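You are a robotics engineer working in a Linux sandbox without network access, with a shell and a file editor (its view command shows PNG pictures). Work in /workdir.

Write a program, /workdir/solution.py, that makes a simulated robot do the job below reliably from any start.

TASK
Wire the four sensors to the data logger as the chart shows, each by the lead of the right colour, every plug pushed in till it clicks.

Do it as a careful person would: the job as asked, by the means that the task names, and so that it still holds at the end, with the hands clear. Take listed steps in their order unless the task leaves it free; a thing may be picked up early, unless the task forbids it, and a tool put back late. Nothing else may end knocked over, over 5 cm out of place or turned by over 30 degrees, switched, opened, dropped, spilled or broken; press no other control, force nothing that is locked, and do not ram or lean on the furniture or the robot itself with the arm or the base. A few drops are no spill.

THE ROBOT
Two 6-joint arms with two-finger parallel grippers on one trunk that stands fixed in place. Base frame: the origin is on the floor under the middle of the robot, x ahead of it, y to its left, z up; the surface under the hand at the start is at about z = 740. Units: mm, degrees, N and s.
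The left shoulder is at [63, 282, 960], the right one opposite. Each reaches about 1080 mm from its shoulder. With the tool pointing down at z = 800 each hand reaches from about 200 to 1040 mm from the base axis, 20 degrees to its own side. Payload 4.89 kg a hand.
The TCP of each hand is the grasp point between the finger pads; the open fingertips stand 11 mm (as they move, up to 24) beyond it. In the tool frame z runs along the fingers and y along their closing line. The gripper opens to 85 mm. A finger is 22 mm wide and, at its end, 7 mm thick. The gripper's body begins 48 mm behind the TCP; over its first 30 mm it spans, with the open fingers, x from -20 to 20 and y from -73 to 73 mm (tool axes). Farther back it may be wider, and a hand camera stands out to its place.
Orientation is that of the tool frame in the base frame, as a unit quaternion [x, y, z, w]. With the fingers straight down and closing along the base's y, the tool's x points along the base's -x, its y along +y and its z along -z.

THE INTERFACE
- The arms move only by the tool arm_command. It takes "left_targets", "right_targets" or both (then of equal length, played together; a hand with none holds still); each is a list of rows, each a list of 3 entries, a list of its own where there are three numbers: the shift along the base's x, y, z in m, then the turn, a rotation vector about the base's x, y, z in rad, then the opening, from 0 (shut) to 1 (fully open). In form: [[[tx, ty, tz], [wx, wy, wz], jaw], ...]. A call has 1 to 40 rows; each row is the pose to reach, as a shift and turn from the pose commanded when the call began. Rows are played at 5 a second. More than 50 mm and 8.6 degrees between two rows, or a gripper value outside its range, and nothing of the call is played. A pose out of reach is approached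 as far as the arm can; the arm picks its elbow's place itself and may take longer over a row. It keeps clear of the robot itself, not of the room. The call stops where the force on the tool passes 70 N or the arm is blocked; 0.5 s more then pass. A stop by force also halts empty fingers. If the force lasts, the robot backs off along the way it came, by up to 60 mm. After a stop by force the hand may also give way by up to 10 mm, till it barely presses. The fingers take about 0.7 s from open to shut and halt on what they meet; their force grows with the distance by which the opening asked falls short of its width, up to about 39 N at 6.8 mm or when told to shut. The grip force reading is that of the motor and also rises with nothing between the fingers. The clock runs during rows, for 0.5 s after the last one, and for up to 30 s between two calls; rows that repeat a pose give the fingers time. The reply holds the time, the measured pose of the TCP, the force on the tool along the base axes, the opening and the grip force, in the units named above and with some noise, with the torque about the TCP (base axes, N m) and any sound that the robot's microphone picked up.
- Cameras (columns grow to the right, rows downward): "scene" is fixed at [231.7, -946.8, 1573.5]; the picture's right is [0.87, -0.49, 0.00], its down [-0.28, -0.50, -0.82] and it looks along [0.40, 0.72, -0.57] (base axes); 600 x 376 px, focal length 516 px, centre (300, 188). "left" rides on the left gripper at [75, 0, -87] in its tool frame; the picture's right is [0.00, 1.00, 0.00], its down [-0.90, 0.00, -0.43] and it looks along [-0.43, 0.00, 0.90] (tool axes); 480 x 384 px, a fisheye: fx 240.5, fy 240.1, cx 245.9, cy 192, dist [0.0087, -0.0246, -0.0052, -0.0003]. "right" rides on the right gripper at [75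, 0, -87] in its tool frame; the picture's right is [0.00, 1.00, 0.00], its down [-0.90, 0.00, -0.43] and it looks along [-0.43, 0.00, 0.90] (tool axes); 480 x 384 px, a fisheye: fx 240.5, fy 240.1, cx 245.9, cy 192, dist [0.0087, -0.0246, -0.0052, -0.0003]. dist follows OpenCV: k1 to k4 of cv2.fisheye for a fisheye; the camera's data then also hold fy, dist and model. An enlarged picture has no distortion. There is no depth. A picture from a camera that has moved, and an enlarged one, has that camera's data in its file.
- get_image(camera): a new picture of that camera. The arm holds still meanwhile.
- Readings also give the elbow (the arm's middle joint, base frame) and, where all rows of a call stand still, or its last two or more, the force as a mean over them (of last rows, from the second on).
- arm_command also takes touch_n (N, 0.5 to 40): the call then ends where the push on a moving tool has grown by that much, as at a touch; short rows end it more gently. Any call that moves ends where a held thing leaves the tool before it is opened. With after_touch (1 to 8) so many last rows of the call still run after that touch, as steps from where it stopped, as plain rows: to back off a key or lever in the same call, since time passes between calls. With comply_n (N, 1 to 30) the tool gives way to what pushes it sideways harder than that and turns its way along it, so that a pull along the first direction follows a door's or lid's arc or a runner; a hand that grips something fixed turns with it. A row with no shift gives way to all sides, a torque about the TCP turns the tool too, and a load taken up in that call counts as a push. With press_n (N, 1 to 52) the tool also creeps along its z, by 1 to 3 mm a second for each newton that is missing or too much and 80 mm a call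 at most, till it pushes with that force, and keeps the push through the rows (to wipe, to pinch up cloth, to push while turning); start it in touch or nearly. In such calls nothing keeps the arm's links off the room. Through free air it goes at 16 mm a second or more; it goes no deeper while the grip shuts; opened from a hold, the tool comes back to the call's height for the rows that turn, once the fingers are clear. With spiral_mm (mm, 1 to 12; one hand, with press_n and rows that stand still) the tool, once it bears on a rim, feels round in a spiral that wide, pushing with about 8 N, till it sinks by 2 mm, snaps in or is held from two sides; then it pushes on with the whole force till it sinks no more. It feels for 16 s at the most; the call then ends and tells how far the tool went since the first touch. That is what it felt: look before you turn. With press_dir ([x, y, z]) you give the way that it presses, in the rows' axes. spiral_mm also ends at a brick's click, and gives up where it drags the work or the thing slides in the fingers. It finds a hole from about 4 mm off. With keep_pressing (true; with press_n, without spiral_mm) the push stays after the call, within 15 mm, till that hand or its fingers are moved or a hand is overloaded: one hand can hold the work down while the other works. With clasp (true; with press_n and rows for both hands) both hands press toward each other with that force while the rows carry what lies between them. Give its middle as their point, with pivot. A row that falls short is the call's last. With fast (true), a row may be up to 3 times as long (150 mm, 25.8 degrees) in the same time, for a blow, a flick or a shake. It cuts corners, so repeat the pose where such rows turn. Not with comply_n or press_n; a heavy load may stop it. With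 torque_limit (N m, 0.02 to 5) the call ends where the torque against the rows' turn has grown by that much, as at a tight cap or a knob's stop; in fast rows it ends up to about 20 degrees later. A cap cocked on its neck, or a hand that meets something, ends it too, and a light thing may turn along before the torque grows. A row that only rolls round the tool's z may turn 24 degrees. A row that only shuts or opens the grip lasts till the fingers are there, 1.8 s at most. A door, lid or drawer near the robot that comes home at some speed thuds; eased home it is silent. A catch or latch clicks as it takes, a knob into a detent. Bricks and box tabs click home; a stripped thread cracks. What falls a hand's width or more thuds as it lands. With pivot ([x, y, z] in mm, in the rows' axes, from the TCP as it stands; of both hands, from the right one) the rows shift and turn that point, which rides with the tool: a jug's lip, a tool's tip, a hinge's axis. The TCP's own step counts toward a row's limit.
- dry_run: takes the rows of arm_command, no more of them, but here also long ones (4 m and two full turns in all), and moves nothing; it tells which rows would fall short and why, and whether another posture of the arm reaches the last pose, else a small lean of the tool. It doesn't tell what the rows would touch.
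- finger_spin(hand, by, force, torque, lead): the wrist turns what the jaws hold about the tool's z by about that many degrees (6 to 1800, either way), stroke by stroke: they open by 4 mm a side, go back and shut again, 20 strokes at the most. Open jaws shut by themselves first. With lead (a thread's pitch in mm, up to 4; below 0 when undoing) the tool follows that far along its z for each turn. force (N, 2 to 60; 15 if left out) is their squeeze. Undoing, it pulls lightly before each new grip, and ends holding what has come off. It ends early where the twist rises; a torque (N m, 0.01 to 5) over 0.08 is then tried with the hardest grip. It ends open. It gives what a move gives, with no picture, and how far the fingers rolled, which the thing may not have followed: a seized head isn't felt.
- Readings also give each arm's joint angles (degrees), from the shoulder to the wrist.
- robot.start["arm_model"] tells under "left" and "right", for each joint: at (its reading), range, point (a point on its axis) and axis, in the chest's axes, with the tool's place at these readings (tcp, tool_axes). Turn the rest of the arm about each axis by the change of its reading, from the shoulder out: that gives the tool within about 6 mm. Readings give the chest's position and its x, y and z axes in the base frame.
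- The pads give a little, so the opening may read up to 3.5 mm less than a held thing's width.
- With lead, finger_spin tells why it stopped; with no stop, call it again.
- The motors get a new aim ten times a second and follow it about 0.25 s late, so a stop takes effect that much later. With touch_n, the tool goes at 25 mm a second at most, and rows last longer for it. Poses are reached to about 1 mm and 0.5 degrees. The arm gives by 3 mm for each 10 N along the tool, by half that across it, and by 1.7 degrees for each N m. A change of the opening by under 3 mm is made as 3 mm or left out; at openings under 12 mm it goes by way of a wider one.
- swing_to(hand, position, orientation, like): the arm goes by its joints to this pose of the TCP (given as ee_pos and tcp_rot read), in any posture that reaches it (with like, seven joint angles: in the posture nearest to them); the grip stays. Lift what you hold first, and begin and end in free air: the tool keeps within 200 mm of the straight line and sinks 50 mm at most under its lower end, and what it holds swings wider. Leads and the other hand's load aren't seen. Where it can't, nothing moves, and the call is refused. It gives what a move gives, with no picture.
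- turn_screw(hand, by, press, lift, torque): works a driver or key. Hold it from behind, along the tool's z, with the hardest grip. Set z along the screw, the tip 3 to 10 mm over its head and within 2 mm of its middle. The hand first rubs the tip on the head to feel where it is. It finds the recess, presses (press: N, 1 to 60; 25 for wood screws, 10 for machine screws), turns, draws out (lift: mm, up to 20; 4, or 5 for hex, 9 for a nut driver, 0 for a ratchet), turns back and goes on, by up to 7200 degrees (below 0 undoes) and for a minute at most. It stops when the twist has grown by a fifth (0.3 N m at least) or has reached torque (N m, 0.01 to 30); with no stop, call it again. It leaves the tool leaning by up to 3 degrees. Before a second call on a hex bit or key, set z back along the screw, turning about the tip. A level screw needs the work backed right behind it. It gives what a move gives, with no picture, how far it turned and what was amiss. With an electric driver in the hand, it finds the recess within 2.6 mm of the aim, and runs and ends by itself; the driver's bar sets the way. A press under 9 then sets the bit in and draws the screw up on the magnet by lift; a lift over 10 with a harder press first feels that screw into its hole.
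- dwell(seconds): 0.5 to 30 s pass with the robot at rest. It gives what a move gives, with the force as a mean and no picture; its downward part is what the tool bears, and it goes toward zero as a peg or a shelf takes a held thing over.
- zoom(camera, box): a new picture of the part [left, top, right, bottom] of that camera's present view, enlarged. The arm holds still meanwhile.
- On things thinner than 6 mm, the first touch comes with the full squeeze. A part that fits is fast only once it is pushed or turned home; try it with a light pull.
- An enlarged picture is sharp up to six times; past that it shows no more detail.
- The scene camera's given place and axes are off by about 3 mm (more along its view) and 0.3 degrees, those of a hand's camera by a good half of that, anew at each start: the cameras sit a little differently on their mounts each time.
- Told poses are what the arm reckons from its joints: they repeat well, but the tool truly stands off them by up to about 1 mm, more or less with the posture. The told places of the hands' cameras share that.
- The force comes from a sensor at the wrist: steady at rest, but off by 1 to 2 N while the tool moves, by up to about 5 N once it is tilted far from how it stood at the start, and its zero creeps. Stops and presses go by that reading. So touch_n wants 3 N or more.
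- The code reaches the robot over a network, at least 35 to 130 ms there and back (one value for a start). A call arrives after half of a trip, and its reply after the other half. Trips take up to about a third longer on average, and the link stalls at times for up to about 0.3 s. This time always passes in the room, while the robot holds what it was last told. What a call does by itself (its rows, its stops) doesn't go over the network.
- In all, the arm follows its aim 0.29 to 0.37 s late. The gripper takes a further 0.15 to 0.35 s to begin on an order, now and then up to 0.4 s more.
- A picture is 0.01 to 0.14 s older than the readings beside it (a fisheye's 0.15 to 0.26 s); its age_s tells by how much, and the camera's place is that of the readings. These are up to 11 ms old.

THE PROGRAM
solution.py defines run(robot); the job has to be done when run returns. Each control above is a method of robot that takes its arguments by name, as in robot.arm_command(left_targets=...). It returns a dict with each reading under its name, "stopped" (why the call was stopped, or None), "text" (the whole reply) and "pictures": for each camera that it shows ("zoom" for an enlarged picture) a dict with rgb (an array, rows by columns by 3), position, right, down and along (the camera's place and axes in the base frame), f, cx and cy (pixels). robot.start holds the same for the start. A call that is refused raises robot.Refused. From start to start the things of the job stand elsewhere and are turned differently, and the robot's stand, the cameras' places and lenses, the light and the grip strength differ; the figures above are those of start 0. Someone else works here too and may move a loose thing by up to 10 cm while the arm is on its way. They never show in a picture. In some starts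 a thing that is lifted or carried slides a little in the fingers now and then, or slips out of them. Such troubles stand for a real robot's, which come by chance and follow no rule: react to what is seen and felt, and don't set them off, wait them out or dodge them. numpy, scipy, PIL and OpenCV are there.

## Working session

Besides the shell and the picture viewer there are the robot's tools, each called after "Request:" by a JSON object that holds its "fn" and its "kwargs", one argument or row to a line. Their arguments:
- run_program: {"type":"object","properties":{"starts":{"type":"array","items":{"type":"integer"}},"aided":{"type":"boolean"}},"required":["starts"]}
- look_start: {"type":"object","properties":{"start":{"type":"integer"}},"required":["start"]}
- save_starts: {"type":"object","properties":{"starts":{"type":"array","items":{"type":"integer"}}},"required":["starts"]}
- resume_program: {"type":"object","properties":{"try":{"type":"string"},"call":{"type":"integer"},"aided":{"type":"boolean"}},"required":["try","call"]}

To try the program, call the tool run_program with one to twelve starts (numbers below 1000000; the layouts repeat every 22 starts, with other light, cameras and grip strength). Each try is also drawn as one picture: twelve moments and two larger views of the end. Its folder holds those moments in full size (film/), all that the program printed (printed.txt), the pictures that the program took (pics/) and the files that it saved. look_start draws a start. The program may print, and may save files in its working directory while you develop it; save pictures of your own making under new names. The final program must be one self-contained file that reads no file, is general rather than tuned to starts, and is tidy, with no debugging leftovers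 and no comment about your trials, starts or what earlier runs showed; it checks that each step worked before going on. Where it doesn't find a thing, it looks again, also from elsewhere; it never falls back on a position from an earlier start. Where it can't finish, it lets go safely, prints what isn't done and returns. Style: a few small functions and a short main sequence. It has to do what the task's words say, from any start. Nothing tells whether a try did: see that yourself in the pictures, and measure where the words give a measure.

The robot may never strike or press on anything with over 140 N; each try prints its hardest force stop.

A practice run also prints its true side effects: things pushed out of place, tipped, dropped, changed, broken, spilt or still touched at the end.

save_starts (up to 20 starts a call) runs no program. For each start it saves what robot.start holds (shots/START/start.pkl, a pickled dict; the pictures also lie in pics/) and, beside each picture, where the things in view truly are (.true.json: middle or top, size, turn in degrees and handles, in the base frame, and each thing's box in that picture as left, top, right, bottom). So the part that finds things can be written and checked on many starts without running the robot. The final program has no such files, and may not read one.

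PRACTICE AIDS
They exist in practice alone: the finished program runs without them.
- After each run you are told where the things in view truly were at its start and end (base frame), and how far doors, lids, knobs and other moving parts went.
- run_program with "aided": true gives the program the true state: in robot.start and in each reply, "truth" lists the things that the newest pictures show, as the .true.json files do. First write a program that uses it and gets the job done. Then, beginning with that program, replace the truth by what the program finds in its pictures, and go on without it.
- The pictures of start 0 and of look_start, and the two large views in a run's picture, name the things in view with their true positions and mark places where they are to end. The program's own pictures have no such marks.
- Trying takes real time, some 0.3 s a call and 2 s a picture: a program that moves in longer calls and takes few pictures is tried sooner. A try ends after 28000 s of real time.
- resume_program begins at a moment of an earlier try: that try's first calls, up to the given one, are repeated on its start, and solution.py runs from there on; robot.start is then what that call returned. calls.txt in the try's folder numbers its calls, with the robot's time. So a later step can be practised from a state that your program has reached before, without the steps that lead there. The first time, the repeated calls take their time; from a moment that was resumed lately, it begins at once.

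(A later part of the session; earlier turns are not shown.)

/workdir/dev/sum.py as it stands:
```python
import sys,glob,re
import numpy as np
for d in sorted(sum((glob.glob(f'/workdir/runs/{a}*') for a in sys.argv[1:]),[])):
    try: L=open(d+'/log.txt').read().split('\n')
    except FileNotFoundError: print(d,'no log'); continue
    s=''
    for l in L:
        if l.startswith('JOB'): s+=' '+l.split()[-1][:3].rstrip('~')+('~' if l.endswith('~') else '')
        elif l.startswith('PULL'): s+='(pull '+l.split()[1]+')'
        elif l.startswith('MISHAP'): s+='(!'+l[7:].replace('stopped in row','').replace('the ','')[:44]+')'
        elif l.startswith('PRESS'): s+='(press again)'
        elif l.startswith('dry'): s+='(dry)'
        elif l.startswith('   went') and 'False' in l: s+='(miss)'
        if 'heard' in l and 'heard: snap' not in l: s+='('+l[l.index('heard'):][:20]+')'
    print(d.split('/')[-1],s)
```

Request:
{"fn": "run_program", "kwargs": {
  "starts": [110,120,121,123,114,119,126,130,131,124,111,112]
}}

```text
start 110: the program ran to its end; ended at 2615 s after 1213 calls; force stops 0; side effects: none; picture: runs/022_start110/film.png
truly, at the start (base frame, mm): green lead middle [574.0, 156.0, 742.0]; green plug middle [684.0, 269.0, 747.0], turned -67.0 degrees; green plug middle [717.0, 149.0, 747.0], turned -63.0 degrees; red lead middle [617.0, 45.0, 745.0]; red plug middle [761.0, 75.0, 747.0], turned -101.0 degrees; red plug middle [743.0, -31.0, 747.0], turned -98.0 degrees; yellow lead middle [664.0, -41.0, 743.0]; yellow plug middle [817.0, -23.0, 747.0], turned -111.0 degrees; yellow plug middle [767.0, -154.0, 747.0], turned -110.0 degrees; blue lead middle [623.0, -273.0, 743.0]; blue plug middle [768.0, -223.0, 747.0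], turned -98.0 degrees; blue plug middle [748.0, -362.0, 747.0], turned -98.0 degrees
truly, at the end (base frame, mm): green lead middle [747.0, 160.0, 761.0]; green plug middle [869.0, 300.0, 780.0], turned -90.0 degrees; green plug middle [869.0, 20.0, 780.0], turned -90.0 degrees; red lead middle [757.0, 137.0, 758.0]; red plug middle [869.0, 60.0, 780.0], turned -90.0 degrees; red plug middle [869.0, 180.0, 780.0], turned -90.0 degrees; yellow lead middle [702.0, -51.0, 744.0]; yellow plug middle [770.0, -151.0, 747.0], turned -169.0 degrees; yellow plug middle [799.0, -119.0, 748.0], turned -92.0 degrees; blue lead middle [690.0, -276.0, 751.0]; blue plug middle [769.0, -222.0, 747.0], turned -102.0 degrees; blue plug middle [869.0, -300.0, 780.0], turned -90.0 degrees
Not wired: 3, 4, LAMBDA.

start 120: the program ran to its end; ended at 15 s after 22 calls; force stops 0; side effects: none; picture: runs/022_start120/film.png
truly, at the start (base frame, mm): green lead middle [637.0, 300.0, 744.0]; green plug middle [753.0, 403.0, 747.0], turned -76.0 degrees; green plug middle [785.0, 269.0, 747.0], turned -77.0 degrees; red lead middle [636.0, 177.0, 745.0]; red plug middle [798.0, 165.0, 747.0], turned -118.0 degrees; red plug middle [706.0, 43.0, 747.0], turned -122.0 degrees; yellow lead middle [656.0, 31.0, 743.0]; yellow plug middle [794.0, 98.0, 747.0], turned -95.0 degrees; yellow plug middle [790.0, -46.0, 747.0], turned -94.0 degrees; blue lead middle [588.0, -225.0, 742.0]; blue plug middle [715.0, -140.0, 747.0], turned -84.0 degrees; blue plug middle [731.0, -279.0, 747.0], turned -84.0 degrees
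truly, at the end (base frame, mm): green lead middle [637.0, 300.0, 744.0]; green plug middle [753.0, 403.0, 747.0], turned -76.0 degrees; green plug middle [785.0, 269.0, 747.0], turned -77.0 degrees; red lead middle [636.0, 177.0, 745.0]; red plug middle [798.0, 165.0, 747.0], turned -118.0 degrees; red plug middle [706.0, 43.0, 747.0], turned -122.0 degrees; yellow lead middle [656.0, 31.0, 743.0]; yellow plug middle [794.0, 98.0, 747.0], turned -95.0 degrees; yellow plug middle [790.0, -46.0, 747.0], turned -94.0 degrees; blue lead middle [588.0, -225.0, 742.0]; blue plug middle [715.0, -140.0, 747.0], turned -84.0 degrees; blue plug middle [731.0, -279.0, 747.0], turned -84.0 degrees
Nothing is wired: the sockets could not be found.

start 121: the program ran to its end; ended at 441 s after 253 calls; force stops 0; side effects: none; picture: runs/022_start121/film.png
truly, at the start (base frame, mm): green lead middle [634.0, 348.0, 743.0]; green plug middle [786.0, 330.0, 747.0], turned -124.0 degrees; green plug middle [708.0, 213.0, 747.0], turned -124.0 degrees; red lead middle [607.0, -9.0, 744.0]; red plug middle [639.0, 127.0, 747.0], turned -48.0 degrees; red plug middle [774.0, 36.0, 747.0], turned -61.0 degrees; yellow lead middle [599.0, -33.0, 743.0]; yellow plug middle [755.0, -44.0, 747.0], turned -123.0 degrees; yellow plug middle [679.0, -163.0, 747.0], turned -121.0 degrees; blue lead middle [585.0, -279.0, 743.0]; blue plug middle [728.0, -224.0, 747.0], turned -96.0 degrees; blue plug middle [713.0, -363.0, 747.0], turned -96.0 degrees
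truly, at the end (base frame, mm): green lead middle [697.0, 161.0, 759.0]; green plug middle [819.0, 300.0, 780.0], turned -90.0 degrees; green plug middle [819.0, 20.0, 780.0], turned -90.0 degrees; red lead middle [696.0, 85.0, 758.0]; red plug middle [819.0, 180.0, 780.0], turned -90.0 degrees; red plug middle [819.0, 60.0, 780.0], turned -90.0 degrees; yellow lead middle [695.0, -83.0, 757.0]; yellow plug middle [819.0, -60.0, 780.0], turned -90.0 degrees; yellow plug middle [819.0, -180.0, 780.0], turned -90.0 degrees; blue lead middle [697.0, -159.0, 760.0]; blue plug middle [819.0, -20.0, 780.0], turned -90.0 degrees; blue plug middle [819.0, -300.0, 780.0], turned -90.0 degrees
All eight plugs are in.

start 123: the program ran to its end; ended at 388 s after 229 calls; force stops 0; side effects: none; picture: runs/022_start123/film.png
truly, at the start (base frame, mm): green lead middle [507.0, 258.0, 739.0]; green plug middle [642.0, 329.0, 747.0], turned -90.0 degrees; green plug middle [645.0, 189.0, 747.0], turned -90.0 degrees; red lead middle [641.0, 219.0, 743.0]; red plug middle [794.0, 228.0, 747.0], turned -114.0 degrees; red plug middle [737.0, 100.0, 747.0], turned -114.0 degrees; yellow lead middle [614.0, -85.0, 744.0]; yellow plug middle [724.0, 24.0, 747.0], turned -73.0 degrees; yellow plug middle [764.0, -111.0, 747.0], turned -67.0 degrees; blue lead middle [618.0, -62.0, 745.0]; blue plug middle [766.0, -62.0, 747.0], turned -116.0 degrees; blue plug middle [712.0, -188.0, 747.0], turned -116.0 degrees
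truly, at the end (base frame, mm): green lead middle [697.0, 211.0, 762.0]; green plug middle [819.0, 350.0, 780.0], turned -90.0 degrees; green plug middle [819.0, 70.0, 780.0], turned -90.0 degrees; red lead middle [684.0, 174.0, 757.0]; red plug middle [819.0, 230.0, 780.0], turned -90.0 degrees; red plug middle [819.0, 110.0, 780.0], turned -90.0 degrees; yellow lead middle [684.0, -69.0, 758.0]; yellow plug middle [819.0, -10.0, 780.0], turned -90.0 degrees; yellow plug middle [819.0, -130.0, 780.0], turned -90.0 degrees; blue lead middle [697.0, -110.0, 759.0]; blue plug middle [819.0, 30.0, 780.0], turned -90.0 degrees; blue plug middle [819.0, -250.0, 780.0], turned -91.0 degrees
All eight plugs are in.

start 114: the program ran to its end; ended at 484 s after 277 calls; force stops 0; side effects: none; picture: runs/022_start114/film.png
truly, at the start (base frame, mm): green lead middle [555.0, 245.0, 741.0]; green plug middle [687.0, 324.0, 747.0], turned -86.0 degrees; green plug middle [694.0, 184.0, 747.0], turned -86.0 degrees; red lead middle [635.0, 183.0, 744.0]; red plug middle [788.0, 204.0, 747.0], turned -110.0 degrees; red plug middle [741.0, 72.0, 747.0], turned -109.0 degrees; yellow lead middle [682.0, 94.0, 743.0]; yellow plug middle [834.0, 74.0, 747.0], turned -125.0 degrees; yellow plug middle [753.0, -41.0, 747.0], turned -125.0 degrees; blue lead middle [649.0, -233.0, 743.0]; blue plug middle [785.0, -162.0, 747.0], turned -90.0 degrees; blue plug middle [786.0, -302.0, 747.0], turned -90.0 degrees
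truly, at the end (base frame, mm): green lead middle [747.0, 211.0, 762.0]; green plug middle [869.0, 350.0, 780.0], turned -90.0 degrees; green plug middle [869.0, 70.0, 780.0], turned -90.0 degrees; red lead middle [734.0, 165.0, 757.0]; red plug middle [869.0, 230.0, 780.0], turned -90.0 degrees; red plug middle [869.0, 110.0, 780.0], turned -90.0 degrees; yellow lead middle [735.0, -65.0, 757.0]; yellow plug middle [869.0, -10.0, 780.0], turned -90.0 degrees; yellow plug middle [869.0, -130.0, 780.0], turned -90.0 degrees; blue lead middle [747.0, -111.0, 761.0]; blue plug middle [869.0, 30.0, 780.0], turned -90.0 degrees; blue plug middle [869.0, -250.0, 780.0], turned -90.0 degrees
All eight plugs are in.

start 119: the program ran to its end; ended at 425 s after 245 calls; force stops 0; side effects: none; picture: runs/022_start119/film.png
truly, at the start (base frame, mm): green lead middle [609.0, 272.0, 744.0]; green plug middle [763.0, 277.0, 747.0], turned -119.0 degrees; green plug middle [693.0, 135.0, 747.0], turned -119.0 degrees; red lead middle [590.0, 127.0, 743.0]; red plug middle [718.0, 223.0, 747.0], turned -81.0 degrees; red plug middle [730.0, 81.0, 747.0], turned -81.0 degrees; yellow lead middle [604.0, -85.0, 743.0]; yellow plug middle [714.0, 22.0, 747.0], turned -73.0 degrees; yellow plug middle [755.0, -111.0, 747.0], turned -73.0 degrees; blue lead middle [496.0, -211.0, 737.0]; blue plug middle [630.0, -132.0, 748.0], turned -84.0 degrees; blue plug middle [633.0, -277.0, 747.0], turned -89.0 degrees
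truly, at the end (base frame, mm): green lead middle [697.0, 211.0, 762.0]; green plug middle [819.0, 350.0, 780.0], turned -90.0 degrees; green plug middle [819.0, 70.0, 780.0], turned -90.0 degrees; red lead middle [684.0, 164.0, 757.0]; red plug middle [819.0, 230.0, 780.0], turned -90.0 degrees; red plug middle [819.0, 110.0, 780.0], turned -90.0 degrees; yellow lead middle [684.0, -66.0, 757.0]; yellow plug middle [819.0, -10.0, 780.0], turned -90.0 degrees; yellow plug middle [819.0, -130.0, 780.0], turned -90.0 degrees; blue lead middle [697.0, -111.0, 761.0]; blue plug middle [819.0, 30.0, 780.0], turned -90.0 degrees; blue plug middle [819.0, -250.0, 780.0], turned -90.0 degrees
All eight plugs are in.

start 126: the program ran to its end; ended at 422 s after 252 calls; force stops 0; side effects: none; picture: runs/022_start126/film.png
truly, at the start (base frame, mm): green lead middle [682.0, 351.0, 743.0]; green plug middle [828.0, 410.0, 747.0], turned -91.0 degrees; green plug middle [809.0, 281.0, 747.0], turned -91.0 degrees; red lead middle [663.0, 222.0, 745.0]; red plug middle [811.0, 186.0, 747.0], turned -126.0 degrees; red plug middle [732.0, 87.0, 747.0], turned -130.0 degrees; yellow lead middle [673.0, 90.0, 744.0]; yellow plug middle [819.0, 116.0, 747.0], turned -109.0 degrees; yellow plug middle [787.0, -21.0, 747.0], turned -111.0 degrees; blue lead middle [710.0, -229.0, 743.0]; blue plug middle [838.0, -145.0, 747.0], turned -84.0 degrees; blue plug middle [853.0, -284.0, 747.0], turned -84.0 degrees
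truly, at the end (base frame, mm): green lead middle [747.0, 211.0, 762.0]; green plug middle [869.0, 350.0, 780.0], turned -90.0 degrees; green plug middle [869.0, 70.0, 780.0], turned -90.0 degrees; red lead middle [735.0, 173.0, 757.0]; red plug middle [869.0, 230.0, 780.0], turned -90.0 degrees; red plug middle [869.0, 110.0, 780.0], turned -90.0 degrees; yellow lead middle [734.0, -65.0, 757.0]; yellow plug middle [869.0, -10.0, 780.0], turned -90.0 degrees; yellow plug middle [869.0, -130.0, 780.0], turned -90.0 degrees; blue lead middle [747.0, -111.0, 761.0]; blue plug middle [869.0, 30.0, 780.0], turned -90.0 degrees; blue plug middle [869.0, -250.0, 780.0], turned -90.0 degrees
All eight plugs are in.

start 130: the program ran to its end; ended at 380 s after 231 calls; force stops 0; side effects: none; picture: runs/022_start130/film.png
truly, at the start (base frame, mm): green lead middle [688.0, 73.0, 743.0]; green plug middle [788.0, 184.0, 747.0], turned -67.0 degrees; green plug middle [844.0, 56.0, 747.0], turned -66.0 degrees; red lead middle [603.0, -77.0, 744.0]; red plug middle [733.0, 3.0, 747.0], turned -85.0 degrees; red plug middle [745.0, -136.0, 747.0], turned -88.0 degrees; yellow lead middle [643.0, -169.0, 743.0]; yellow plug middle [745.0, -54.0, 747.0], turned -69.0 degrees; yellow plug middle [795.0, -185.0, 747.0], turned -69.0 degrees; blue lead middle [679.0, -407.0, 743.0]; blue plug middle [799.0, -310.0, 747.0], turned -78.0 degrees; blue plug middle [827.0, -448.0, 747.0], turned -78.0 degrees
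truly, at the end (base frame, mm): green lead middle [748.0, 114.0, 759.0]; green plug middle [869.0, 250.0, 780.0], turned -90.0 degrees; green plug middle [869.0, -30.0, 780.0], turned -90.0 degrees; red lead middle [734.0, 69.0, 758.0]; red plug middle [869.0, 130.0, 780.0], turned -90.0 degrees; red plug middle [869.0, 10.0, 780.0], turned -90.0 degrees; yellow lead middle [737.0, -190.0, 757.0]; yellow plug middle [869.0, -110.0, 780.0], turned -90.0 degrees; yellow plug middle [869.0, -230.0, 780.0], turned -90.0 degrees; blue lead middle [747.0, -208.0, 761.0]; blue plug middle [869.0, -70.0, 780.0], turned -90.0 degrees; blue plug middle [869.0, -350.0, 780.0], turned -90.0 degrees
All eight plugs are in.

start 131: the program ran to its end; ended at 501 s after 283 calls; force stops 0; side effects: none; picture: runs/022_start131/film.png
truly, at the start (base frame, mm): green lead middle [537.0, 179.0, 743.0]; green plug middle [622.0, 307.0, 747.0], turned -60.0 degrees; green plug middle [691.0, 185.0, 747.0], turned -61.0 degrees; red lead middle [650.0, 150.0, 743.0]; red plug middle [785.0, 222.0, 747.0], turned -89.0 degrees; red plug middle [787.0, 82.0, 747.0], turned -89.0 degrees; yellow lead middle [628.0, 7.0, 744.0]; yellow plug middle [713.0, 161.0, 747.0], turned -45.0 degrees; yellow plug middle [767.0, 1.0, 747.0], turned -61.0 degrees; blue lead middle [506.0, -174.0, 739.0]; blue plug middle [600.0, -52.0, 747.0], turned -66.0 degrees; blue plug middle [659.0, -180.0, 747.0], turned -65.0 degrees
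truly, at the end (base frame, mm): green lead middle [697.0, 211.0, 762.0]; green plug middle [819.0, 350.0, 780.0], turned -90.0 degrees; green plug middle [819.0, 70.0, 780.0], turned -90.0 degrees; red lead middle [685.0, 173.0, 757.0]; red plug middle [819.0, 230.0, 780.0], turned -90.0 degrees; red plug middle [819.0, 110.0, 780.0], turned -90.0 degrees; yellow lead middle [702.0, -67.0, 759.0]; yellow plug middle [819.0, -130.0, 780.0], turned -90.0 degrees; yellow plug middle [819.0, -10.0, 780.0], turned -90.0 degrees; blue lead middle [697.0, -111.0, 759.0]; blue plug middle [819.0, 30.0, 779.0], turned -90.0 degrees; blue plug middle [819.0, -250.0, 780.0], turned -90.0 degrees
All eight plugs are in.

start 124: the program ran to its end; ended at 444 s after 263 calls; force stops 0; side effects: none; picture: runs/022_start124/film.png
truly, at the start (base frame, mm): green lead middle [641.0, 191.0, 744.0]; green plug middle [749.0, 303.0, 747.0], turned -69.0 degrees; green plug middle [790.0, 171.0, 747.0], turned -72.0 degrees; red lead middle [642.0, 251.0, 744.0]; red plug middle [795.0, 239.0, 747.0], turned -121.0 degrees; red plug middle [723.0, 119.0, 747.0], turned -124.0 degrees; yellow lead middle [608.0, 48.0, 744.0]; yellow plug middle [758.0, 17.0, 747.0], turned -129.0 degrees; yellow plug middle [669.0, -92.0, 747.0], turned -129.0 degrees; blue lead middle [624.0, -310.0, 743.0]; blue plug middle [731.0, -201.0, 747.0], turned -72.0 degrees; blue plug middle [776.0, -333.0, 747.0], turned -71.0 degrees
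truly, at the end (base frame, mm): green lead middle [697.0, 212.0, 762.0]; green plug middle [819.0, 350.0, 780.0], turned -90.0 degrees; green plug middle [819.0, 70.0, 780.0], turned -90.0 degrees; red lead middle [684.0, 167.0, 757.0]; red plug middle [819.0, 230.0, 780.0], turned -90.0 degrees; red plug middle [819.0, 110.0, 780.0], turned -90.0 degrees; yellow lead middle [686.0, -58.0, 757.0]; yellow plug middle [819.0, -10.0, 780.0], turned -90.0 degrees; yellow plug middle [819.0, -130.0, 780.0], turned -90.0 degrees; blue lead middle [697.0, -112.0, 761.0]; blue plug middle [819.0, 30.0, 780.0], turned -90.0 degrees; blue plug middle [819.0, -250.0, 780.0], turned -90.0 degrees
All eight plugs are in.

start 111: the program ran to its end; ended at 372 s after 213 calls; force stops 0; side effects: none; picture: runs/022_start111/film.png
truly, at the start (base frame, mm): green lead middle [635.0, 199.0, 743.0]; green plug middle [765.0, 282.0, 747.0], turned -84.0 degrees; green plug middle [778.0, 143.0, 747.0], turned -84.0 degrees; red lead middle [579.0, -82.0, 744.0]; red plug middle [721.0, -20.0, 747.0], turned -92.0 degrees; red plug middle [709.0, -160.0, 747.0], turned -95.0 degrees; yellow lead middle [601.0, -183.0, 744.0]; yellow plug middle [733.0, -115.0, 747.0], turned -87.0 degrees; yellow plug middle [742.0, -254.0, 747.0], turned -95.0 degrees; blue lead middle [622.0, -234.0, 743.0]; blue plug middle [784.0, -212.0, 747.0], turned -110.0 degrees; blue plug middle [718.0, -338.0, 747.0], turned -102.0 degrees
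truly, at the end (base frame, mm): green lead middle [697.0, 61.0, 761.0]; green plug middle [819.0, 200.0, 780.0], turned -90.0 degrees; green plug middle [819.0, -80.0, 780.0], turned -90.0 degrees; red lead middle [684.0, 23.0, 757.0]; red plug middle [819.0, 80.0, 780.0], turned -90.0 degrees; red plug middle [819.0, -40.0, 780.0], turned -90.0 degrees; yellow lead middle [684.0, -221.0, 758.0]; yellow plug middle [819.0, -160.0, 780.0], turned -90.0 degrees; yellow plug middle [819.0, -280.0, 780.0], turned -90.0 degrees; blue lead middle [697.0, -258.0, 759.0]; blue plug middle [819.0, -120.0, 780.0], turned -90.0 degrees; blue plug middle [819.0, -400.0, 780.0], turned -90.0 degrees
All eight plugs are in.

start 112: the program ran to its end; ended at 420 s after 245 calls; force stops 0; side effects: none; picture: runs/022_start112/film.png
truly, at the start (base frame, mm): green lead middle [592.0, 157.0, 743.0]; green plug middle [710.0, 226.0, 747.0], turned -76.0 degrees; green plug middle [744.0, 90.0, 747.0], turned -76.0 degrees; red lead middle [512.0, 47.0, 744.0]; red plug middle [664.0, 72.0, 747.0], turned -108.0 degrees; red plug middle [620.0, -62.0, 747.0], turned -108.0 degrees; yellow lead middle [554.0, -69.0, 743.0]; yellow plug middle [700.0, -22.0, 747.0], turned -99.0 degrees; yellow plug middle [678.0, -160.0, 747.0], turned -99.0 degrees; blue lead middle [533.0, -338.0, 743.0]; blue plug middle [641.0, -229.0, 747.0], turned -72.0 degrees; blue plug middle [685.0, -362.0, 747.0], turned -72.0 degrees
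truly, at the end (base frame, mm): green lead middle [650.0, 174.0, 759.0]; green plug middle [769.0, 300.0, 780.0], turned -90.0 degrees; green plug middle [769.0, 20.0, 780.0], turned -90.0 degrees; red lead middle [634.0, 119.0, 758.0]; red plug middle [769.0, 180.0, 780.0], turned -90.0 degrees; red plug middle [769.0, 60.0, 780.0], turned -90.0 degrees; yellow lead middle [635.0, -124.0, 757.0]; yellow plug middle [769.0, -60.0, 780.0], turned -90.0 degrees; yellow plug middle [769.0, -180.0, 780.0], turned -90.0 degrees; blue lead middle [647.0, -161.0, 761.0]; blue plug middle [769.0, -20.0, 780.0], turned -90.0 degrees; blue plug middle [769.0, -300.0, 780.0], turned -90.0 degrees
All eight plugs are in.
```

```bash
cd /workdir && python3 dev/sum.py 022 && cat dev/p1_see.py
```

```text
022_start110  BEA GPS 1~(pull lift) 4(miss)(miss)(!plug did not click) LAM(miss)(miss)(!plug did not click) 4(miss)(miss)(!plug did not click)(!a pose was not reached) LEA 4(miss)(miss)(!plug did not click) LAM(pull lift) LAM(miss)(miss)(!plug did not click) LAM(miss)(miss)(!plug did not click) LAM(miss)(miss)(!plug did not click)(!a pose was not reached) LAM(pull lift) LAM(miss)(miss)(!plug did not click) LAM(miss)(miss)(!plug did not click) 4(pull lift) 4(miss)(miss)(!plug did not click) 4(miss)(miss)(!plug did not click) 4(miss)(miss)(!plug did not click)(!a pose was not reached) 4(pull lift) 4(miss)(miss)(!plug did not click) 4(miss)(miss)(!plug did not click) 4(miss)(miss)(!plug did not click)(!a pose was not reached) LAM(miss)(miss)(!plug did not click) 4(pull lift) 4(miss)(miss)(!plug did not click) 4(pull lift) 4(miss)(miss)(!plug did not click) 4(miss)(miss)(!plug did not click) 4(!plug is no longer where it was seen) 2~(pull lift) 4(!plug is no longer where it was seen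) 2~(pull lift) 1(!plug has slid in fingers) 4(!plug is no longer where it was seen) LAM(!plug is no longer where it was seen) 1 2 4(!plug is no longer where it was seen) LAM(!plug is no longer where it was seen) 4(!plug is no longer where it was seen) 4(!plug is no longer where it was seen) LAM(!plug is no longer where it was seen) LAM(!plug is no longer where it was seen) 4(!plug is no longer where it was seen) LAM(!plug is no longer where it was seen) 4(pull lift) 4(miss)(miss)(!plug did not click) 4(miss)(miss)(!plug did not click) 4(miss)(miss)(!plug did not click)(!a pose was not reached) 4(pull lift) 4(miss)(miss)(!plug did not click) 4(!plug is no longer where it was seen) 4(!plug is no longer where it was seen) 4(!plug is no longer where it was seen)
022_start111  GPS LEA LAM 1 4 3 BEA 2
022_start112  GPS BEA LEA LAM 1~(pull lift) 4 3 2~(pull lift) 1 2
022_start114  BEA GPS 3~(pull lift) 1 LAM(!plug has slid in fingers) 4 LAM 3 2~(pull lift) LEA 2(miss)(miss)
022_start119  GPS BEA 4 3~(pull lift) LAM 3 1 2~(pull lift) LEA 2
022_start120 
022_start121  GPS(pull lift) BEA GPS LEA LAM 4 1(pull lift) 3 1 2
022_start123  LEA BEA GPS 2~(pull lift) 1 2 LAM 4 3
022_start124  4 LAM 1 3 BEA(pull lift) BEA GPS LEA 2(pull cord) 2(pull cord) 2
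022_start126  BEA GPS LEA LAM~(pull lift) 4 1 2 3~(pull lift) LAM 3
022_start130  GPS LEA LAM 1 2 4 3 BEA(pull lift) BEA
022_start131  BEA GPS 2~(pull lift) LEA 4~(pull lift) 1 2 LAM~(pull lift) 3~(pull lift) 4 LAM 3
"""Wires four sensors to a data logger as the wiring chart on the bench shows.

The hand cameras read the chart and the labels, and find the sockets and the plugs.
Each plug is picked off the bench, lined up with its socket by sight and pushed in till
it clicks. Lengths are in mm, in the base frame.
"""
from collections import Counter
from dataclasses import dataclass

import cv2
import numpy as np
from scipy import ndimage, optimize
from scipy.spatial.transform import Rotation

BENCH = 740.0
LYING = BENCH + 7.0      # height of a lying plug's axis
SOCKET = BENCH + 40.0    # height of the sockets
X, Y, Z = np.eye(3)

SENSORS = ("GPS", "LEAN", "LAMBDA", "BEACON")
CHANNELS = ("1", "2", "3", "4")
# Hue in degrees, and chroma as a share of the bench's brightness.
COLOURS = {"red": (5, 0.65), "yellow": (50, 0.85), "green": (134, 0.38), "blue": (215, 0.6)}

# A plug's outline: (distance from its middle toward the pin, radius).
CORD = ((-39.0, 2.1), (-27.0, 2.1))
BOOT = ((-27.0, 2.8), (-16.0, 4.5))
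BODY = ((-16.0, 4.8), (-14.1, 6.9), (5.2, 6.9), (6.2, 6.2))
AROUND = ((-39.0, 6.0), (-17.0, 10.0), (9.0, 10.0), (26.0, 5.0))
GRIP = -5.0              # where the fingers take a plug
COLLAR = 13.5            # this shoulder meets the box when the plug is home
TIP = 25.0
PITCH_BIAS = 0.03        # rad by which this plain outline makes a held plug seem to point up
NOSE = 9                 # from here a lead is followed backward,
STEP = 6                 # by points this far apart

LEAN = 10.0              # degrees by which the fingers lean forward at work, for reach
TOUCH = BENCH + 25.2     # height of the TCP when the leaning fingertips meet the bench
HOVER = BENCH + 82.0     # height of the TCP at which the fingertips clear plugged leads
OPEN = 24.0              # the opening at which the fingers come down round a plug

# Views of the bench: the hands' middle as seen from that of the sockets, half their distance,
# and the least score for which a plug is believed.
BENCH_VIEWS = (((-165, 0, 170), 190, 0.46), ((-100, 50, 130), 150, 0.42), ((-250, -50, 170), 170, 0.42),
               ((-130, 0, 170), 340, 0.35), ((-110, -50, 120), 150, 0.3))


# ---------------------------------------------------------------- pictures

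def project(pic, points):
    """Pixel (column, row) of base-frame points."""
    axes = np.array([pic["right"], pic["down"], pic["along"]])
    x, y, z = np.moveaxis((np.asarray(points) - pic["position"]) @ axes.T, -1, 0)
    if pic.get("model") == "fisheye":
        r = np.hypot(x, y) + 1e-9
        t = np.minimum(np.arctan2(r, z), 1.4)
        scale = t * np.polyval([*pic["dist"][::-1], 1.0], t * t) / r
    else:
        scale = 1 / np.maximum(z, 1.0)
    return np.stack([pic["cx"] + pic["f"] * scale * x, pic["cy"] + pic.get("fy", pic["f"]) * scale * y], -1)


def sample(pic, layer, points):
    """Values of a layer of the picture at a 2-D array of points; nan outside the picture."""
    pixels = project(pic, points).astype(np.float32)
    return cv2.remap(layer, pixels, None, cv2.INTER_LINEAR, borderValue=np.nan)


def grid(origin, down, right, downs, rights):
    """A flat 2-D array of points."""
    return origin + np.multiply.outer(downs, down)[:, None] + np.multiply.outer(rights, right)[None]


def grey(pic):
    return pic["rgb"].astype(np.float32).mean(2) + 8


def align(pic, earlier, point):
    """Corrects a picture's camera by what an earlier, like picture shows round a fixed point."""
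    corner = project(earlier, point).astype(int) - (60, 40)
    patch = earlier["rgb"][corner[1]:corner[1] + 80, corner[0]:corner[0] + 120]
    found = cv2.minMaxLoc(cv2.matchTemplate(pic["rgb"], patch, cv2.TM_CCOEFF_NORMED))[3]
    right, down = np.clip(found - corner + project(earlier, point) - project(pic, point), -15, 15)
    return pic | {"cx": pic["cx"] + right, "cy": pic["cy"] + down}


def colour_layers(pic):
    """For each lead colour its strength per pixel: about 1 on such a lead, 0 elsewhere."""
    if "layers" not in pic:
        rgb = cv2.GaussianBlur(pic["rgb"].astype(np.float32) + 1, (0, 0), 0.6)
        light = rgb.mean(2)
        lit = light > np.median(light)
        rgb /= np.median(rgb[lit] / light[lit, None], axis=0) * np.percentile(light, 85)
        hue, saturation, value = cv2.split(cv2.cvtColor(rgb.astype(np.float32), cv2.COLOR_RGB2HSV))
        window = np.ones((int(pic["f"] / 60) * 2 + 1,) * 2)
        pic["layers"] = {}
        for name, (centre, chroma) in COLOURS.items():
            strength = saturation * value / chroma * (np.abs((hue - centre + 180) % 360 - 180) < 22)
            pic["layers"][name] = strength / np.maximum(cv2.dilate(strength, window), 0.45)
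    return pic["layers"]


def coverage(layer):
    return np.clip(layer * 2 - 0.4, 0, 1)


# ---------------------------------------------------------------- reading

def lettering(ink):
    """A patch of bright lettering, cut to the letters and brought to one size."""
    ink = (ink - np.median(ink)).clip(0).astype(np.float32)
    labels, _ = ndimage.label(ink >= 0.5 * np.percentile(ink, 98))
    areas = np.bincount(labels.ravel())
    x, y, w, h = cv2.boundingRect(((labels > 0) & (areas[labels] > 0.15 * areas[1:].max())).astype(np.uint8))
    return cv2.resize(ink[y:y + h, x:x + w], (72, 24), interpolation=cv2.INTER_AREA)


def word_likeness(patch, word):
    """The best correlation of a patch of bright lettering with the word, in plain or footed letters."""
    ink = np.pad(lettering(patch), ((2, 2), (5, 5)))
    best = 0.0
    for font in (cv2.FONT_HERSHEY_SIMPLEX, cv2.FONT_HERSHEY_COMPLEX):
        canvas = np.zeros((90, 60 * len(word) + 40), np.uint8)
        model = lettering(cv2.putText(canvas, word, (20, 65), font, 2, 255, 6, cv2.LINE_AA))
        for width in range(66, 79, 2):
            best = max(best, cv2.matchTemplate(ink, cv2.resize(model, (width, 24)), cv2.TM_CCOEFF_NORMED).max())
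    return best


def read_words(patches, words):
    """Which of the words each patch shows, each word once, and the weakest likeness."""
    likeness = np.array([[word_likeness(patch, word) for word in words] for patch in patches])
    rows, cols = optimize.linear_sum_assignment(likeness, maximize=True)
    #DEV likeness_log.append(likeness)
    return [words[k] for k in cols], likeness[rows, cols].min()


def chart_bar(layer):
    """The two ends of the longest thin, roughly level bar of one colour, or None."""
    labels, count = ndimage.label(layer > 0.4)
    bars = []
    for k in np.nonzero(np.bincount(labels.ravel())[1:] > 120)[0] + 1:
        pixels = np.argwhere(labels == k)[:, ::-1].astype(float)
        middle = pixels.mean(0)
        _, spread, (way, _) = np.linalg.svd(pixels - middle, full_matrices=False)
        if spread[0] > 12 * spread[1] and abs(way[0]) > 0.7:
            way = way * np.sign(way[0])
            along = (pixels - middle) @ way
            bars.append([middle + along.max() * way, middle + along.min() * way])
    return max(bars, key=lambda bar: np.linalg.norm(bar[0] - bar[1]), default=None)


def read_chart(pic):
    """{colour: (sensor, channel)} from a hand's picture, in which the chart is upside down."""
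    bars = {colour: chart_bar(layer) for colour, layer in colour_layers(pic).items()}
    if any(bar is None for bar in bars.values()):
        return None
    order = sorted(bars, key=lambda colour: -np.mean(bars[colour], axis=0)[1])
    ends = np.array([bars[colour] for colour in order]).reshape(-1, 2)
    flat = np.array([(u, v) for v in range(4) for u in (0.0, 1.0)])
    to_picture, _ = cv2.findHomography(flat, ends)
    if to_picture is None or np.abs(cv2.perspectiveTransform(flat[None], to_picture)[0] - ends).max() > 4:
        return None

    def cell(row, left, right):
        us, vs = np.meshgrid(np.arange(left, right, 0.004), row + np.arange(-0.52, 0.2, 0.016))
        pixels = cv2.perspectiveTransform(np.dstack([us, vs]), to_picture).astype(np.float32)
        return cv2.remap(grey(pic), pixels, None, cv2.INTER_LINEAR, borderValue=np.nan)

    names = [-cell(row, -0.54, -0.02) for row in range(4)]
    digits = [cell(row, 1.04, 1.25) for row in range(4)]
    if any(np.isnan(patch).any() for patch in names + digits):
        return None
    #DEV patch_log.extend(names + digits)
    (sensors, a), (channels, b) = read_words(names, SENSORS), read_words(digits, CHANNELS)
    return dict(zip(order, zip(sensors, channels))) if min(a, b) > 0.35 else None


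# ---------------------------------------------------------------- sockets

def ring_score(pic, shade, centres):
    """How much each place of a 2-D array looks like a socket: a bright ring round a dark hole."""
    turns = np.linspace(0, 2 * np.pi, 12, endpoint=False)

    def circle(radius):
        return np.array([sample(pic, shade, centres + radius * (np.cos(t) * Y + np.sin(t) * Z)) for t in turns])

    ring, inside, outside = circle(7.2), circle(4.9), circle(10.2)
    hole = sample(pic, shade, centres)
    rim = np.sort(ring - np.maximum(inside, outside), axis=0)[1:7].mean(0)
    depth = np.minimum(ring, inside + 0.5).min(0) - hole
    even = outside.std(0) + inside.std(0)
    return np.nan_to_num(np.minimum(rim, 0.3) * 2 + np.minimum(depth, 0.6) - even, nan=-1)


def find_rings(pic):
    """The sockets in one picture: (score, place) each."""
    shade = np.log(cv2.GaussianBlur(grey(pic), (0, 0), 0.6))
    places = grid(pic["position"] * [1, 1, 0] + SOCKET * Z, X, Y, np.arange(120, 460, 2.0), np.arange(-350, 350, 1.25))
    lit = np.isfinite(sample(pic, shade, places))
    places = places[lit.any(1)][:, lit.any(0)]
    score = ring_score(pic, shade, places)
    peaks = (score == ndimage.maximum_filter(score, 15)) & (score > 0.1)
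    rings = []
    for place in places[peaks]:
        near = grid(place, X, Y, np.arange(-3, 3.1, 0.25), np.arange(-1.5, 1.6, 0.25))
        fine = ndimage.gaussian_filter(ring_score(pic, shade, near), 1.5)
        rings.append((fine.max(), near.reshape(-1, 3)[fine.argmax()]))
    return rings


def close_ring(pic, guess):
    """The place of a socket in a close picture."""
    near = grid(guess, X, Y, np.arange(-10, 10, 0.25), np.arange(-9, 9, 0.2))
    score = ndimage.gaussian_filter(ring_score(pic, np.log(cv2.GaussianBlur(grey(pic), (0, 0), 1.5)), near), 1.5)
    #DEV log("   ring", near.reshape(-1, 3)[score.argmax()] - guess, round(score.max(), 2))
    return near.reshape(-1, 3)[score.argmax()]


def label_patch(pic, place):
    """The box's face above a socket, where its name or number stands, by the picture's brightness."""
    face = grid(place, -Z, -Y, np.arange(-25.5, -12, 0.25), np.arange(-27.5, 27.5, 0.25))
    return sample(pic, grey(pic) / np.percentile(grey(pic), 60), face)


def find_sockets(pics):
    """{sensor or channel: place of its socket}, or None unless all eight are seen and read."""
    rings = [(score, place, label_patch(pic, place)) for pic in pics for score, place in find_rings(pic) if score > 0.3]
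    rings = sorted((ring for ring in rings if np.isfinite(ring[2]).all()), key=lambda ring: -ring[0])
    front = np.median([place[0] for _, place, _ in rings[:8]]) if rings else 0
    row = []
    for _, place, patch in rings:
        if abs(place[0] - front) < 14 and all(abs(place[1] - other[1]) > 20 for other, _ in row):
            row.append((place, patch))
    if len(row) < 8:
        return None
    row = sorted(row[:8], key=lambda socket: np.median(socket[1]))
    digits = [ndimage.white_tophat(patch[:, 70:150], (1, 40)) for _, patch in row[:4]]
    names = [ndimage.black_tophat(patch, (1, 40)) for _, patch in row[4:]]
    #DEV patch_log.extend(names + digits)
    (channels, a), (sensors, b) = read_words(digits, CHANNELS), read_words(names, SENSORS)
    return dict(zip(channels + sensors, (place for place, _ in row))) if min(a, b) > 0.35 else None


# ---------------------------------------------------------------- plugs

@dataclass(eq=False)
class Plug:
    colour: str
    place: np.ndarray    # its middle
    yaw: float           # where the pin points, in rad
    pitch: float = 0.0
    score: float = 0.0

    @property
    def axis(self):
        return heading(self.yaw) * np.cos(self.pitch) + Z * np.sin(self.pitch)

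    def at(self, distance):
        return self.place + distance * self.axis


def heading(yaw):
    return np.array([np.cos(yaw), np.sin(yaw), 0.0])


def outline(pic, plug, part):
    """Pixels on the rings that bound a part of the plug."""
    side = heading(plug.yaw + np.pi / 2)
    turns = np.linspace(0, 2 * np.pi, 24, endpoint=False)
    circle = np.outer(np.cos(turns), side) + np.outer(np.sin(turns), np.cross(plug.axis, side))
    return project(pic, np.concatenate([plug.at(s) + radius * circle for s, radius in part]))


class PlugView:
    """The window of a picture round one plug, to compare with drawings of the plug."""

    def __init__(self, pic, plug):
        self.pic, layers = pic, colour_layers(pic)
        reach = project(pic, [plug.place + 48 * heading(yaw) for yaw in np.arange(8) * np.pi / 4])
        self.low, size = reach.min(0), np.ptp(reach, axis=0)
        self.scale = np.clip(size.max(), 220, 400) / size.max()
        shift = np.column_stack([np.eye(2), -self.low]) * self.scale

        def window(layer):
            return cv2.warpAffine(layer, shift, (size * self.scale).astype(int) + 1, borderValue=np.nan)

        light = window(grey(pic))
        others = sum(layer for colour, layer in layers.items() if colour != plug.colour)
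        self.open = (window(others) < 0.25).astype(np.float32)
        self.seen = np.nan_to_num(coverage(window(layers[plug.colour])))
        self.dark = np.nan_to_num(np.clip(2.4 - 3 * light / np.percentile(np.nan_to_num(light, nan=1), 85), 0, 1)) * (1 - self.seen)

    def draw(self, plug, parts):
        canvas = np.zeros(self.seen.shape, np.float32)
        for part, value in sorted(parts, key=lambda p: -np.linalg.norm(plug.at(p[0][0][0]) - self.pic["position"])):
            corners = np.round((outline(self.pic, plug, part) - self.low) * self.scale * 16).astype(np.int32)
            cv2.fillConvexPoly(canvas, cv2.convexHull(corners), value, shift=4)
        return canvas

    def misfit(self, plug, weight):
        model = cv2.GaussianBlur(self.draw(plug, ((CORD, 1), (BOOT, 0), (BODY, 1))), (0, 0), 1.2)
        return (model - self.seen)[weight]

    def weight(self, plug):
        return self.draw(plug, [(AROUND, 1)]) * self.open > 0

    def score(self, plug):
        """Near 1 where cord, boot and body are seen as drawn, with none of the colour beside them."""
        parts = self.draw(plug, ((AROUND, 1),)) + self.draw(plug, ((CORD, 1), (BOOT, 2), (BODY, 3)))

        def share(layer, part):
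            return np.where(self.open, layer, 0.35)[parts == part].sum() / ((parts == part).sum() + 1)

        spill = self.seen[parts == 1].sum() / ((parts == 4).sum() + 1)
        return 0.25 * share(self.seen, 2) + 0.25 * share(self.dark, 3) + 0.5 * share(self.seen, 4) - spill

    def shows(self, plug):
        """Whether the plug's body is seen there, whatever lies beside it."""
        body = self.draw(plug, [(BODY, 1)]) * self.open
        return (self.seen * body).sum() > 0.55 * body.sum()

    def fit(self, plug, freedoms):
        """The plug moved to match the picture; freedoms are among "x", "y", "z", "yaw" and "pitch"."""
        def moved(steps):
            d = dict.fromkeys(("x", "y", "z", "yaw", "pitch"), 0.0) | dict(zip(freedoms, steps))
            return Plug(plug.colour, plug.place + [d["x"], d["y"], d["z"]], plug.yaw + d["yaw"] / 20, plug.pitch + d["pitch"] / 20)

        steps = np.zeros(len(freedoms))
        for probe in (1.5, 1.5, 1.0, 1.0, 0.5, 0.5, 0.3, 0.3):
            weight = self.weight(moved(steps))
            slopes = np.array([self.misfit(moved(steps + d), weight) - self.misfit(moved(steps - d), weight)
                               for d in probe * np.eye(len(steps))]).T / (2 * probe)
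            normal = slopes.T @ slopes + 0.1 * np.eye(len(steps))
            steps -= np.linalg.solve(normal, slopes.T @ self.misfit(moved(steps), weight)).clip(-3, 3)
        best = moved(steps)
        best.score = self.score(best)
        return best


def match_plug(pic, colour, blob):
    """The plug that best explains a blob of its colour, of which a crossing cord may hide a part."""
    view = PlugView(pic, Plug(colour, blob, 0.0))
    fits = []
    for ahead in (5, 0, 10):
        guess = max((Plug(colour, blob + ahead * heading(yaw), yaw) for yaw in np.radians(np.arange(-180, 180, 10))), key=view.score)
        fits.append(view.fit(guess, ("x", "y", "yaw")) if view.score(guess) > 0.2 else guess)
        if fits[-1].score > 0.6:
            break
    return max(fits, key=lambda plug: plug.score)


def find_plugs(pic, area, colours=COLOURS):
    """The plugs that lie in an area of the bench, given as ranges of x and y; the likeliest first."""
    places = grid(LYING * Z, X, Y, np.arange(*area[0]), np.arange(*area[1]))
    plugs = []
    for colour in colours:
        top_view = np.nan_to_num(sample(pic, coverage(colour_layers(pic)[colour]), places))
        bulk = cv2.GaussianBlur(top_view, (0, 0), 5)
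        peaks = np.nonzero((bulk == ndimage.maximum_filter(bulk, 21)) & (bulk > 0.45))
        plugs += [match_plug(pic, colour, blob) for blob in places[peaks][np.argsort(-bulk[peaks])[:8]]]
    return sorted(plugs, key=lambda plug: -plug.score)


# ---------------------------------------------------------------- cords

def shown(pic, colours, points):
    """How far leads of these colours cover each of a 2-D array of points, from 0 to 1."""
    layer = sum((colour_layers(pic)[colour] for colour in colours), np.zeros_like(grey(pic)))
    return np.nan_to_num(coverage(sample(pic, layer, points)))


def trace(pic, plug):
    """Points along a plug and its cord, also under other cords, as far as it can be followed."""
    turns = np.radians(np.arange(-50, 51, 2.5))
    points, yaw = [plug.at(s) for s in range(NOSE, -27, -STEP)] + [plug.at(-27) - 4 * Z], plug.yaw
    for _ in range(50):
        rays = np.array([points[-1] - np.outer(np.arange(2, 18), heading(yaw + turn)) for turn in turns])
        fit = np.maximum(shown(pic, [plug.colour], rays), 0.35 * shown(pic, COLOURS, rays)).mean(1)
        fit = ndimage.gaussian_filter1d(fit, 2) - 0.08 * np.abs(turns)
        if fit.max() < 0.17:
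            break
        yaw += turns[fit.argmax()]
        points.append(points[-1] - STEP * heading(yaw))
    return np.array(points)


def cords_on_top(pic, colour, cord):
    """(colour, place, mm behind the plug's middle) for each point at which another lead hides this one."""
    places = np.linspace(cord[:-1], cord[1:], STEP, endpoint=False, axis=1).reshape(-1, 3)
    sides = np.repeat(np.cross(np.diff(cord, axis=0), Z) / STEP, STEP, axis=0)
    band = places[:, None] + np.arange(-9, 10)[:, None] * sides[:, None]
    others = [other for other in COLOURS if other != colour]
    hidden = shown(pic, others, band[:, 8:11]).mean(1) > 1.5 * shown(pic, [colour], band[:, 7:12]).mean(1) + 0.05
    shares = ndimage.uniform_filter1d([shown(pic, [other], band).mean(1) for other in others], 11)
    return [(others[shares[:, k].argmax()], places[k], k - NOSE) for k in np.nonzero(hidden)[0]]


def crowding(pic, plug):
    """How many square mm are taken, or out of sight, where the fingers would come down round a plug."""
    across = np.arange(-21.0, 21.5)
    spots = grid(plug.at(GRIP) - 3 * Z, plug.axis, heading(plug.yaw + np.pi / 2), np.arange(-13.0, 16.0), across)
    taken = sum(coverage(sample(pic, layer, spots)) * (np.abs(across) > 12 if colour == plug.colour else 1)
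                for colour, layer in colour_layers(pic).items())
    return np.nan_to_num(taken, nan=1).sum()


class End:
    """A loose end of a lead, as one picture shows it."""

    def __init__(self, pic, plug):
        self.pic, self.plug, self.colour, self.place = pic, plug, plug.colour, plug.place
        self.cord = trace(pic, plug)
        self.on_top = cords_on_top(pic, plug.colour, self.cord)
        self.crowding = crowding(pic, plug)
        self.bare = min((along for _, _, along in self.on_top), default=np.inf)    # so far back nothing lies on it
        self.bend = self.cord[:225 // STEP][-1]    # about here the cord stays put while the plug is carried

    def grips(self):
        """Stretches of the cord, each as a plug that would be gripped there, with its distance from the real one."""
        for k in range(8, len(self.cord) - 4, 2):
            x, y, _ = self.cord[k - 2] - self.cord[k + 2]
            yaw = np.arctan2(y, x)
            yield Plug(self.colour, self.cord[k] - GRIP * heading(yaw) + 4 * Z, yaw), k * STEP - NOSE
```

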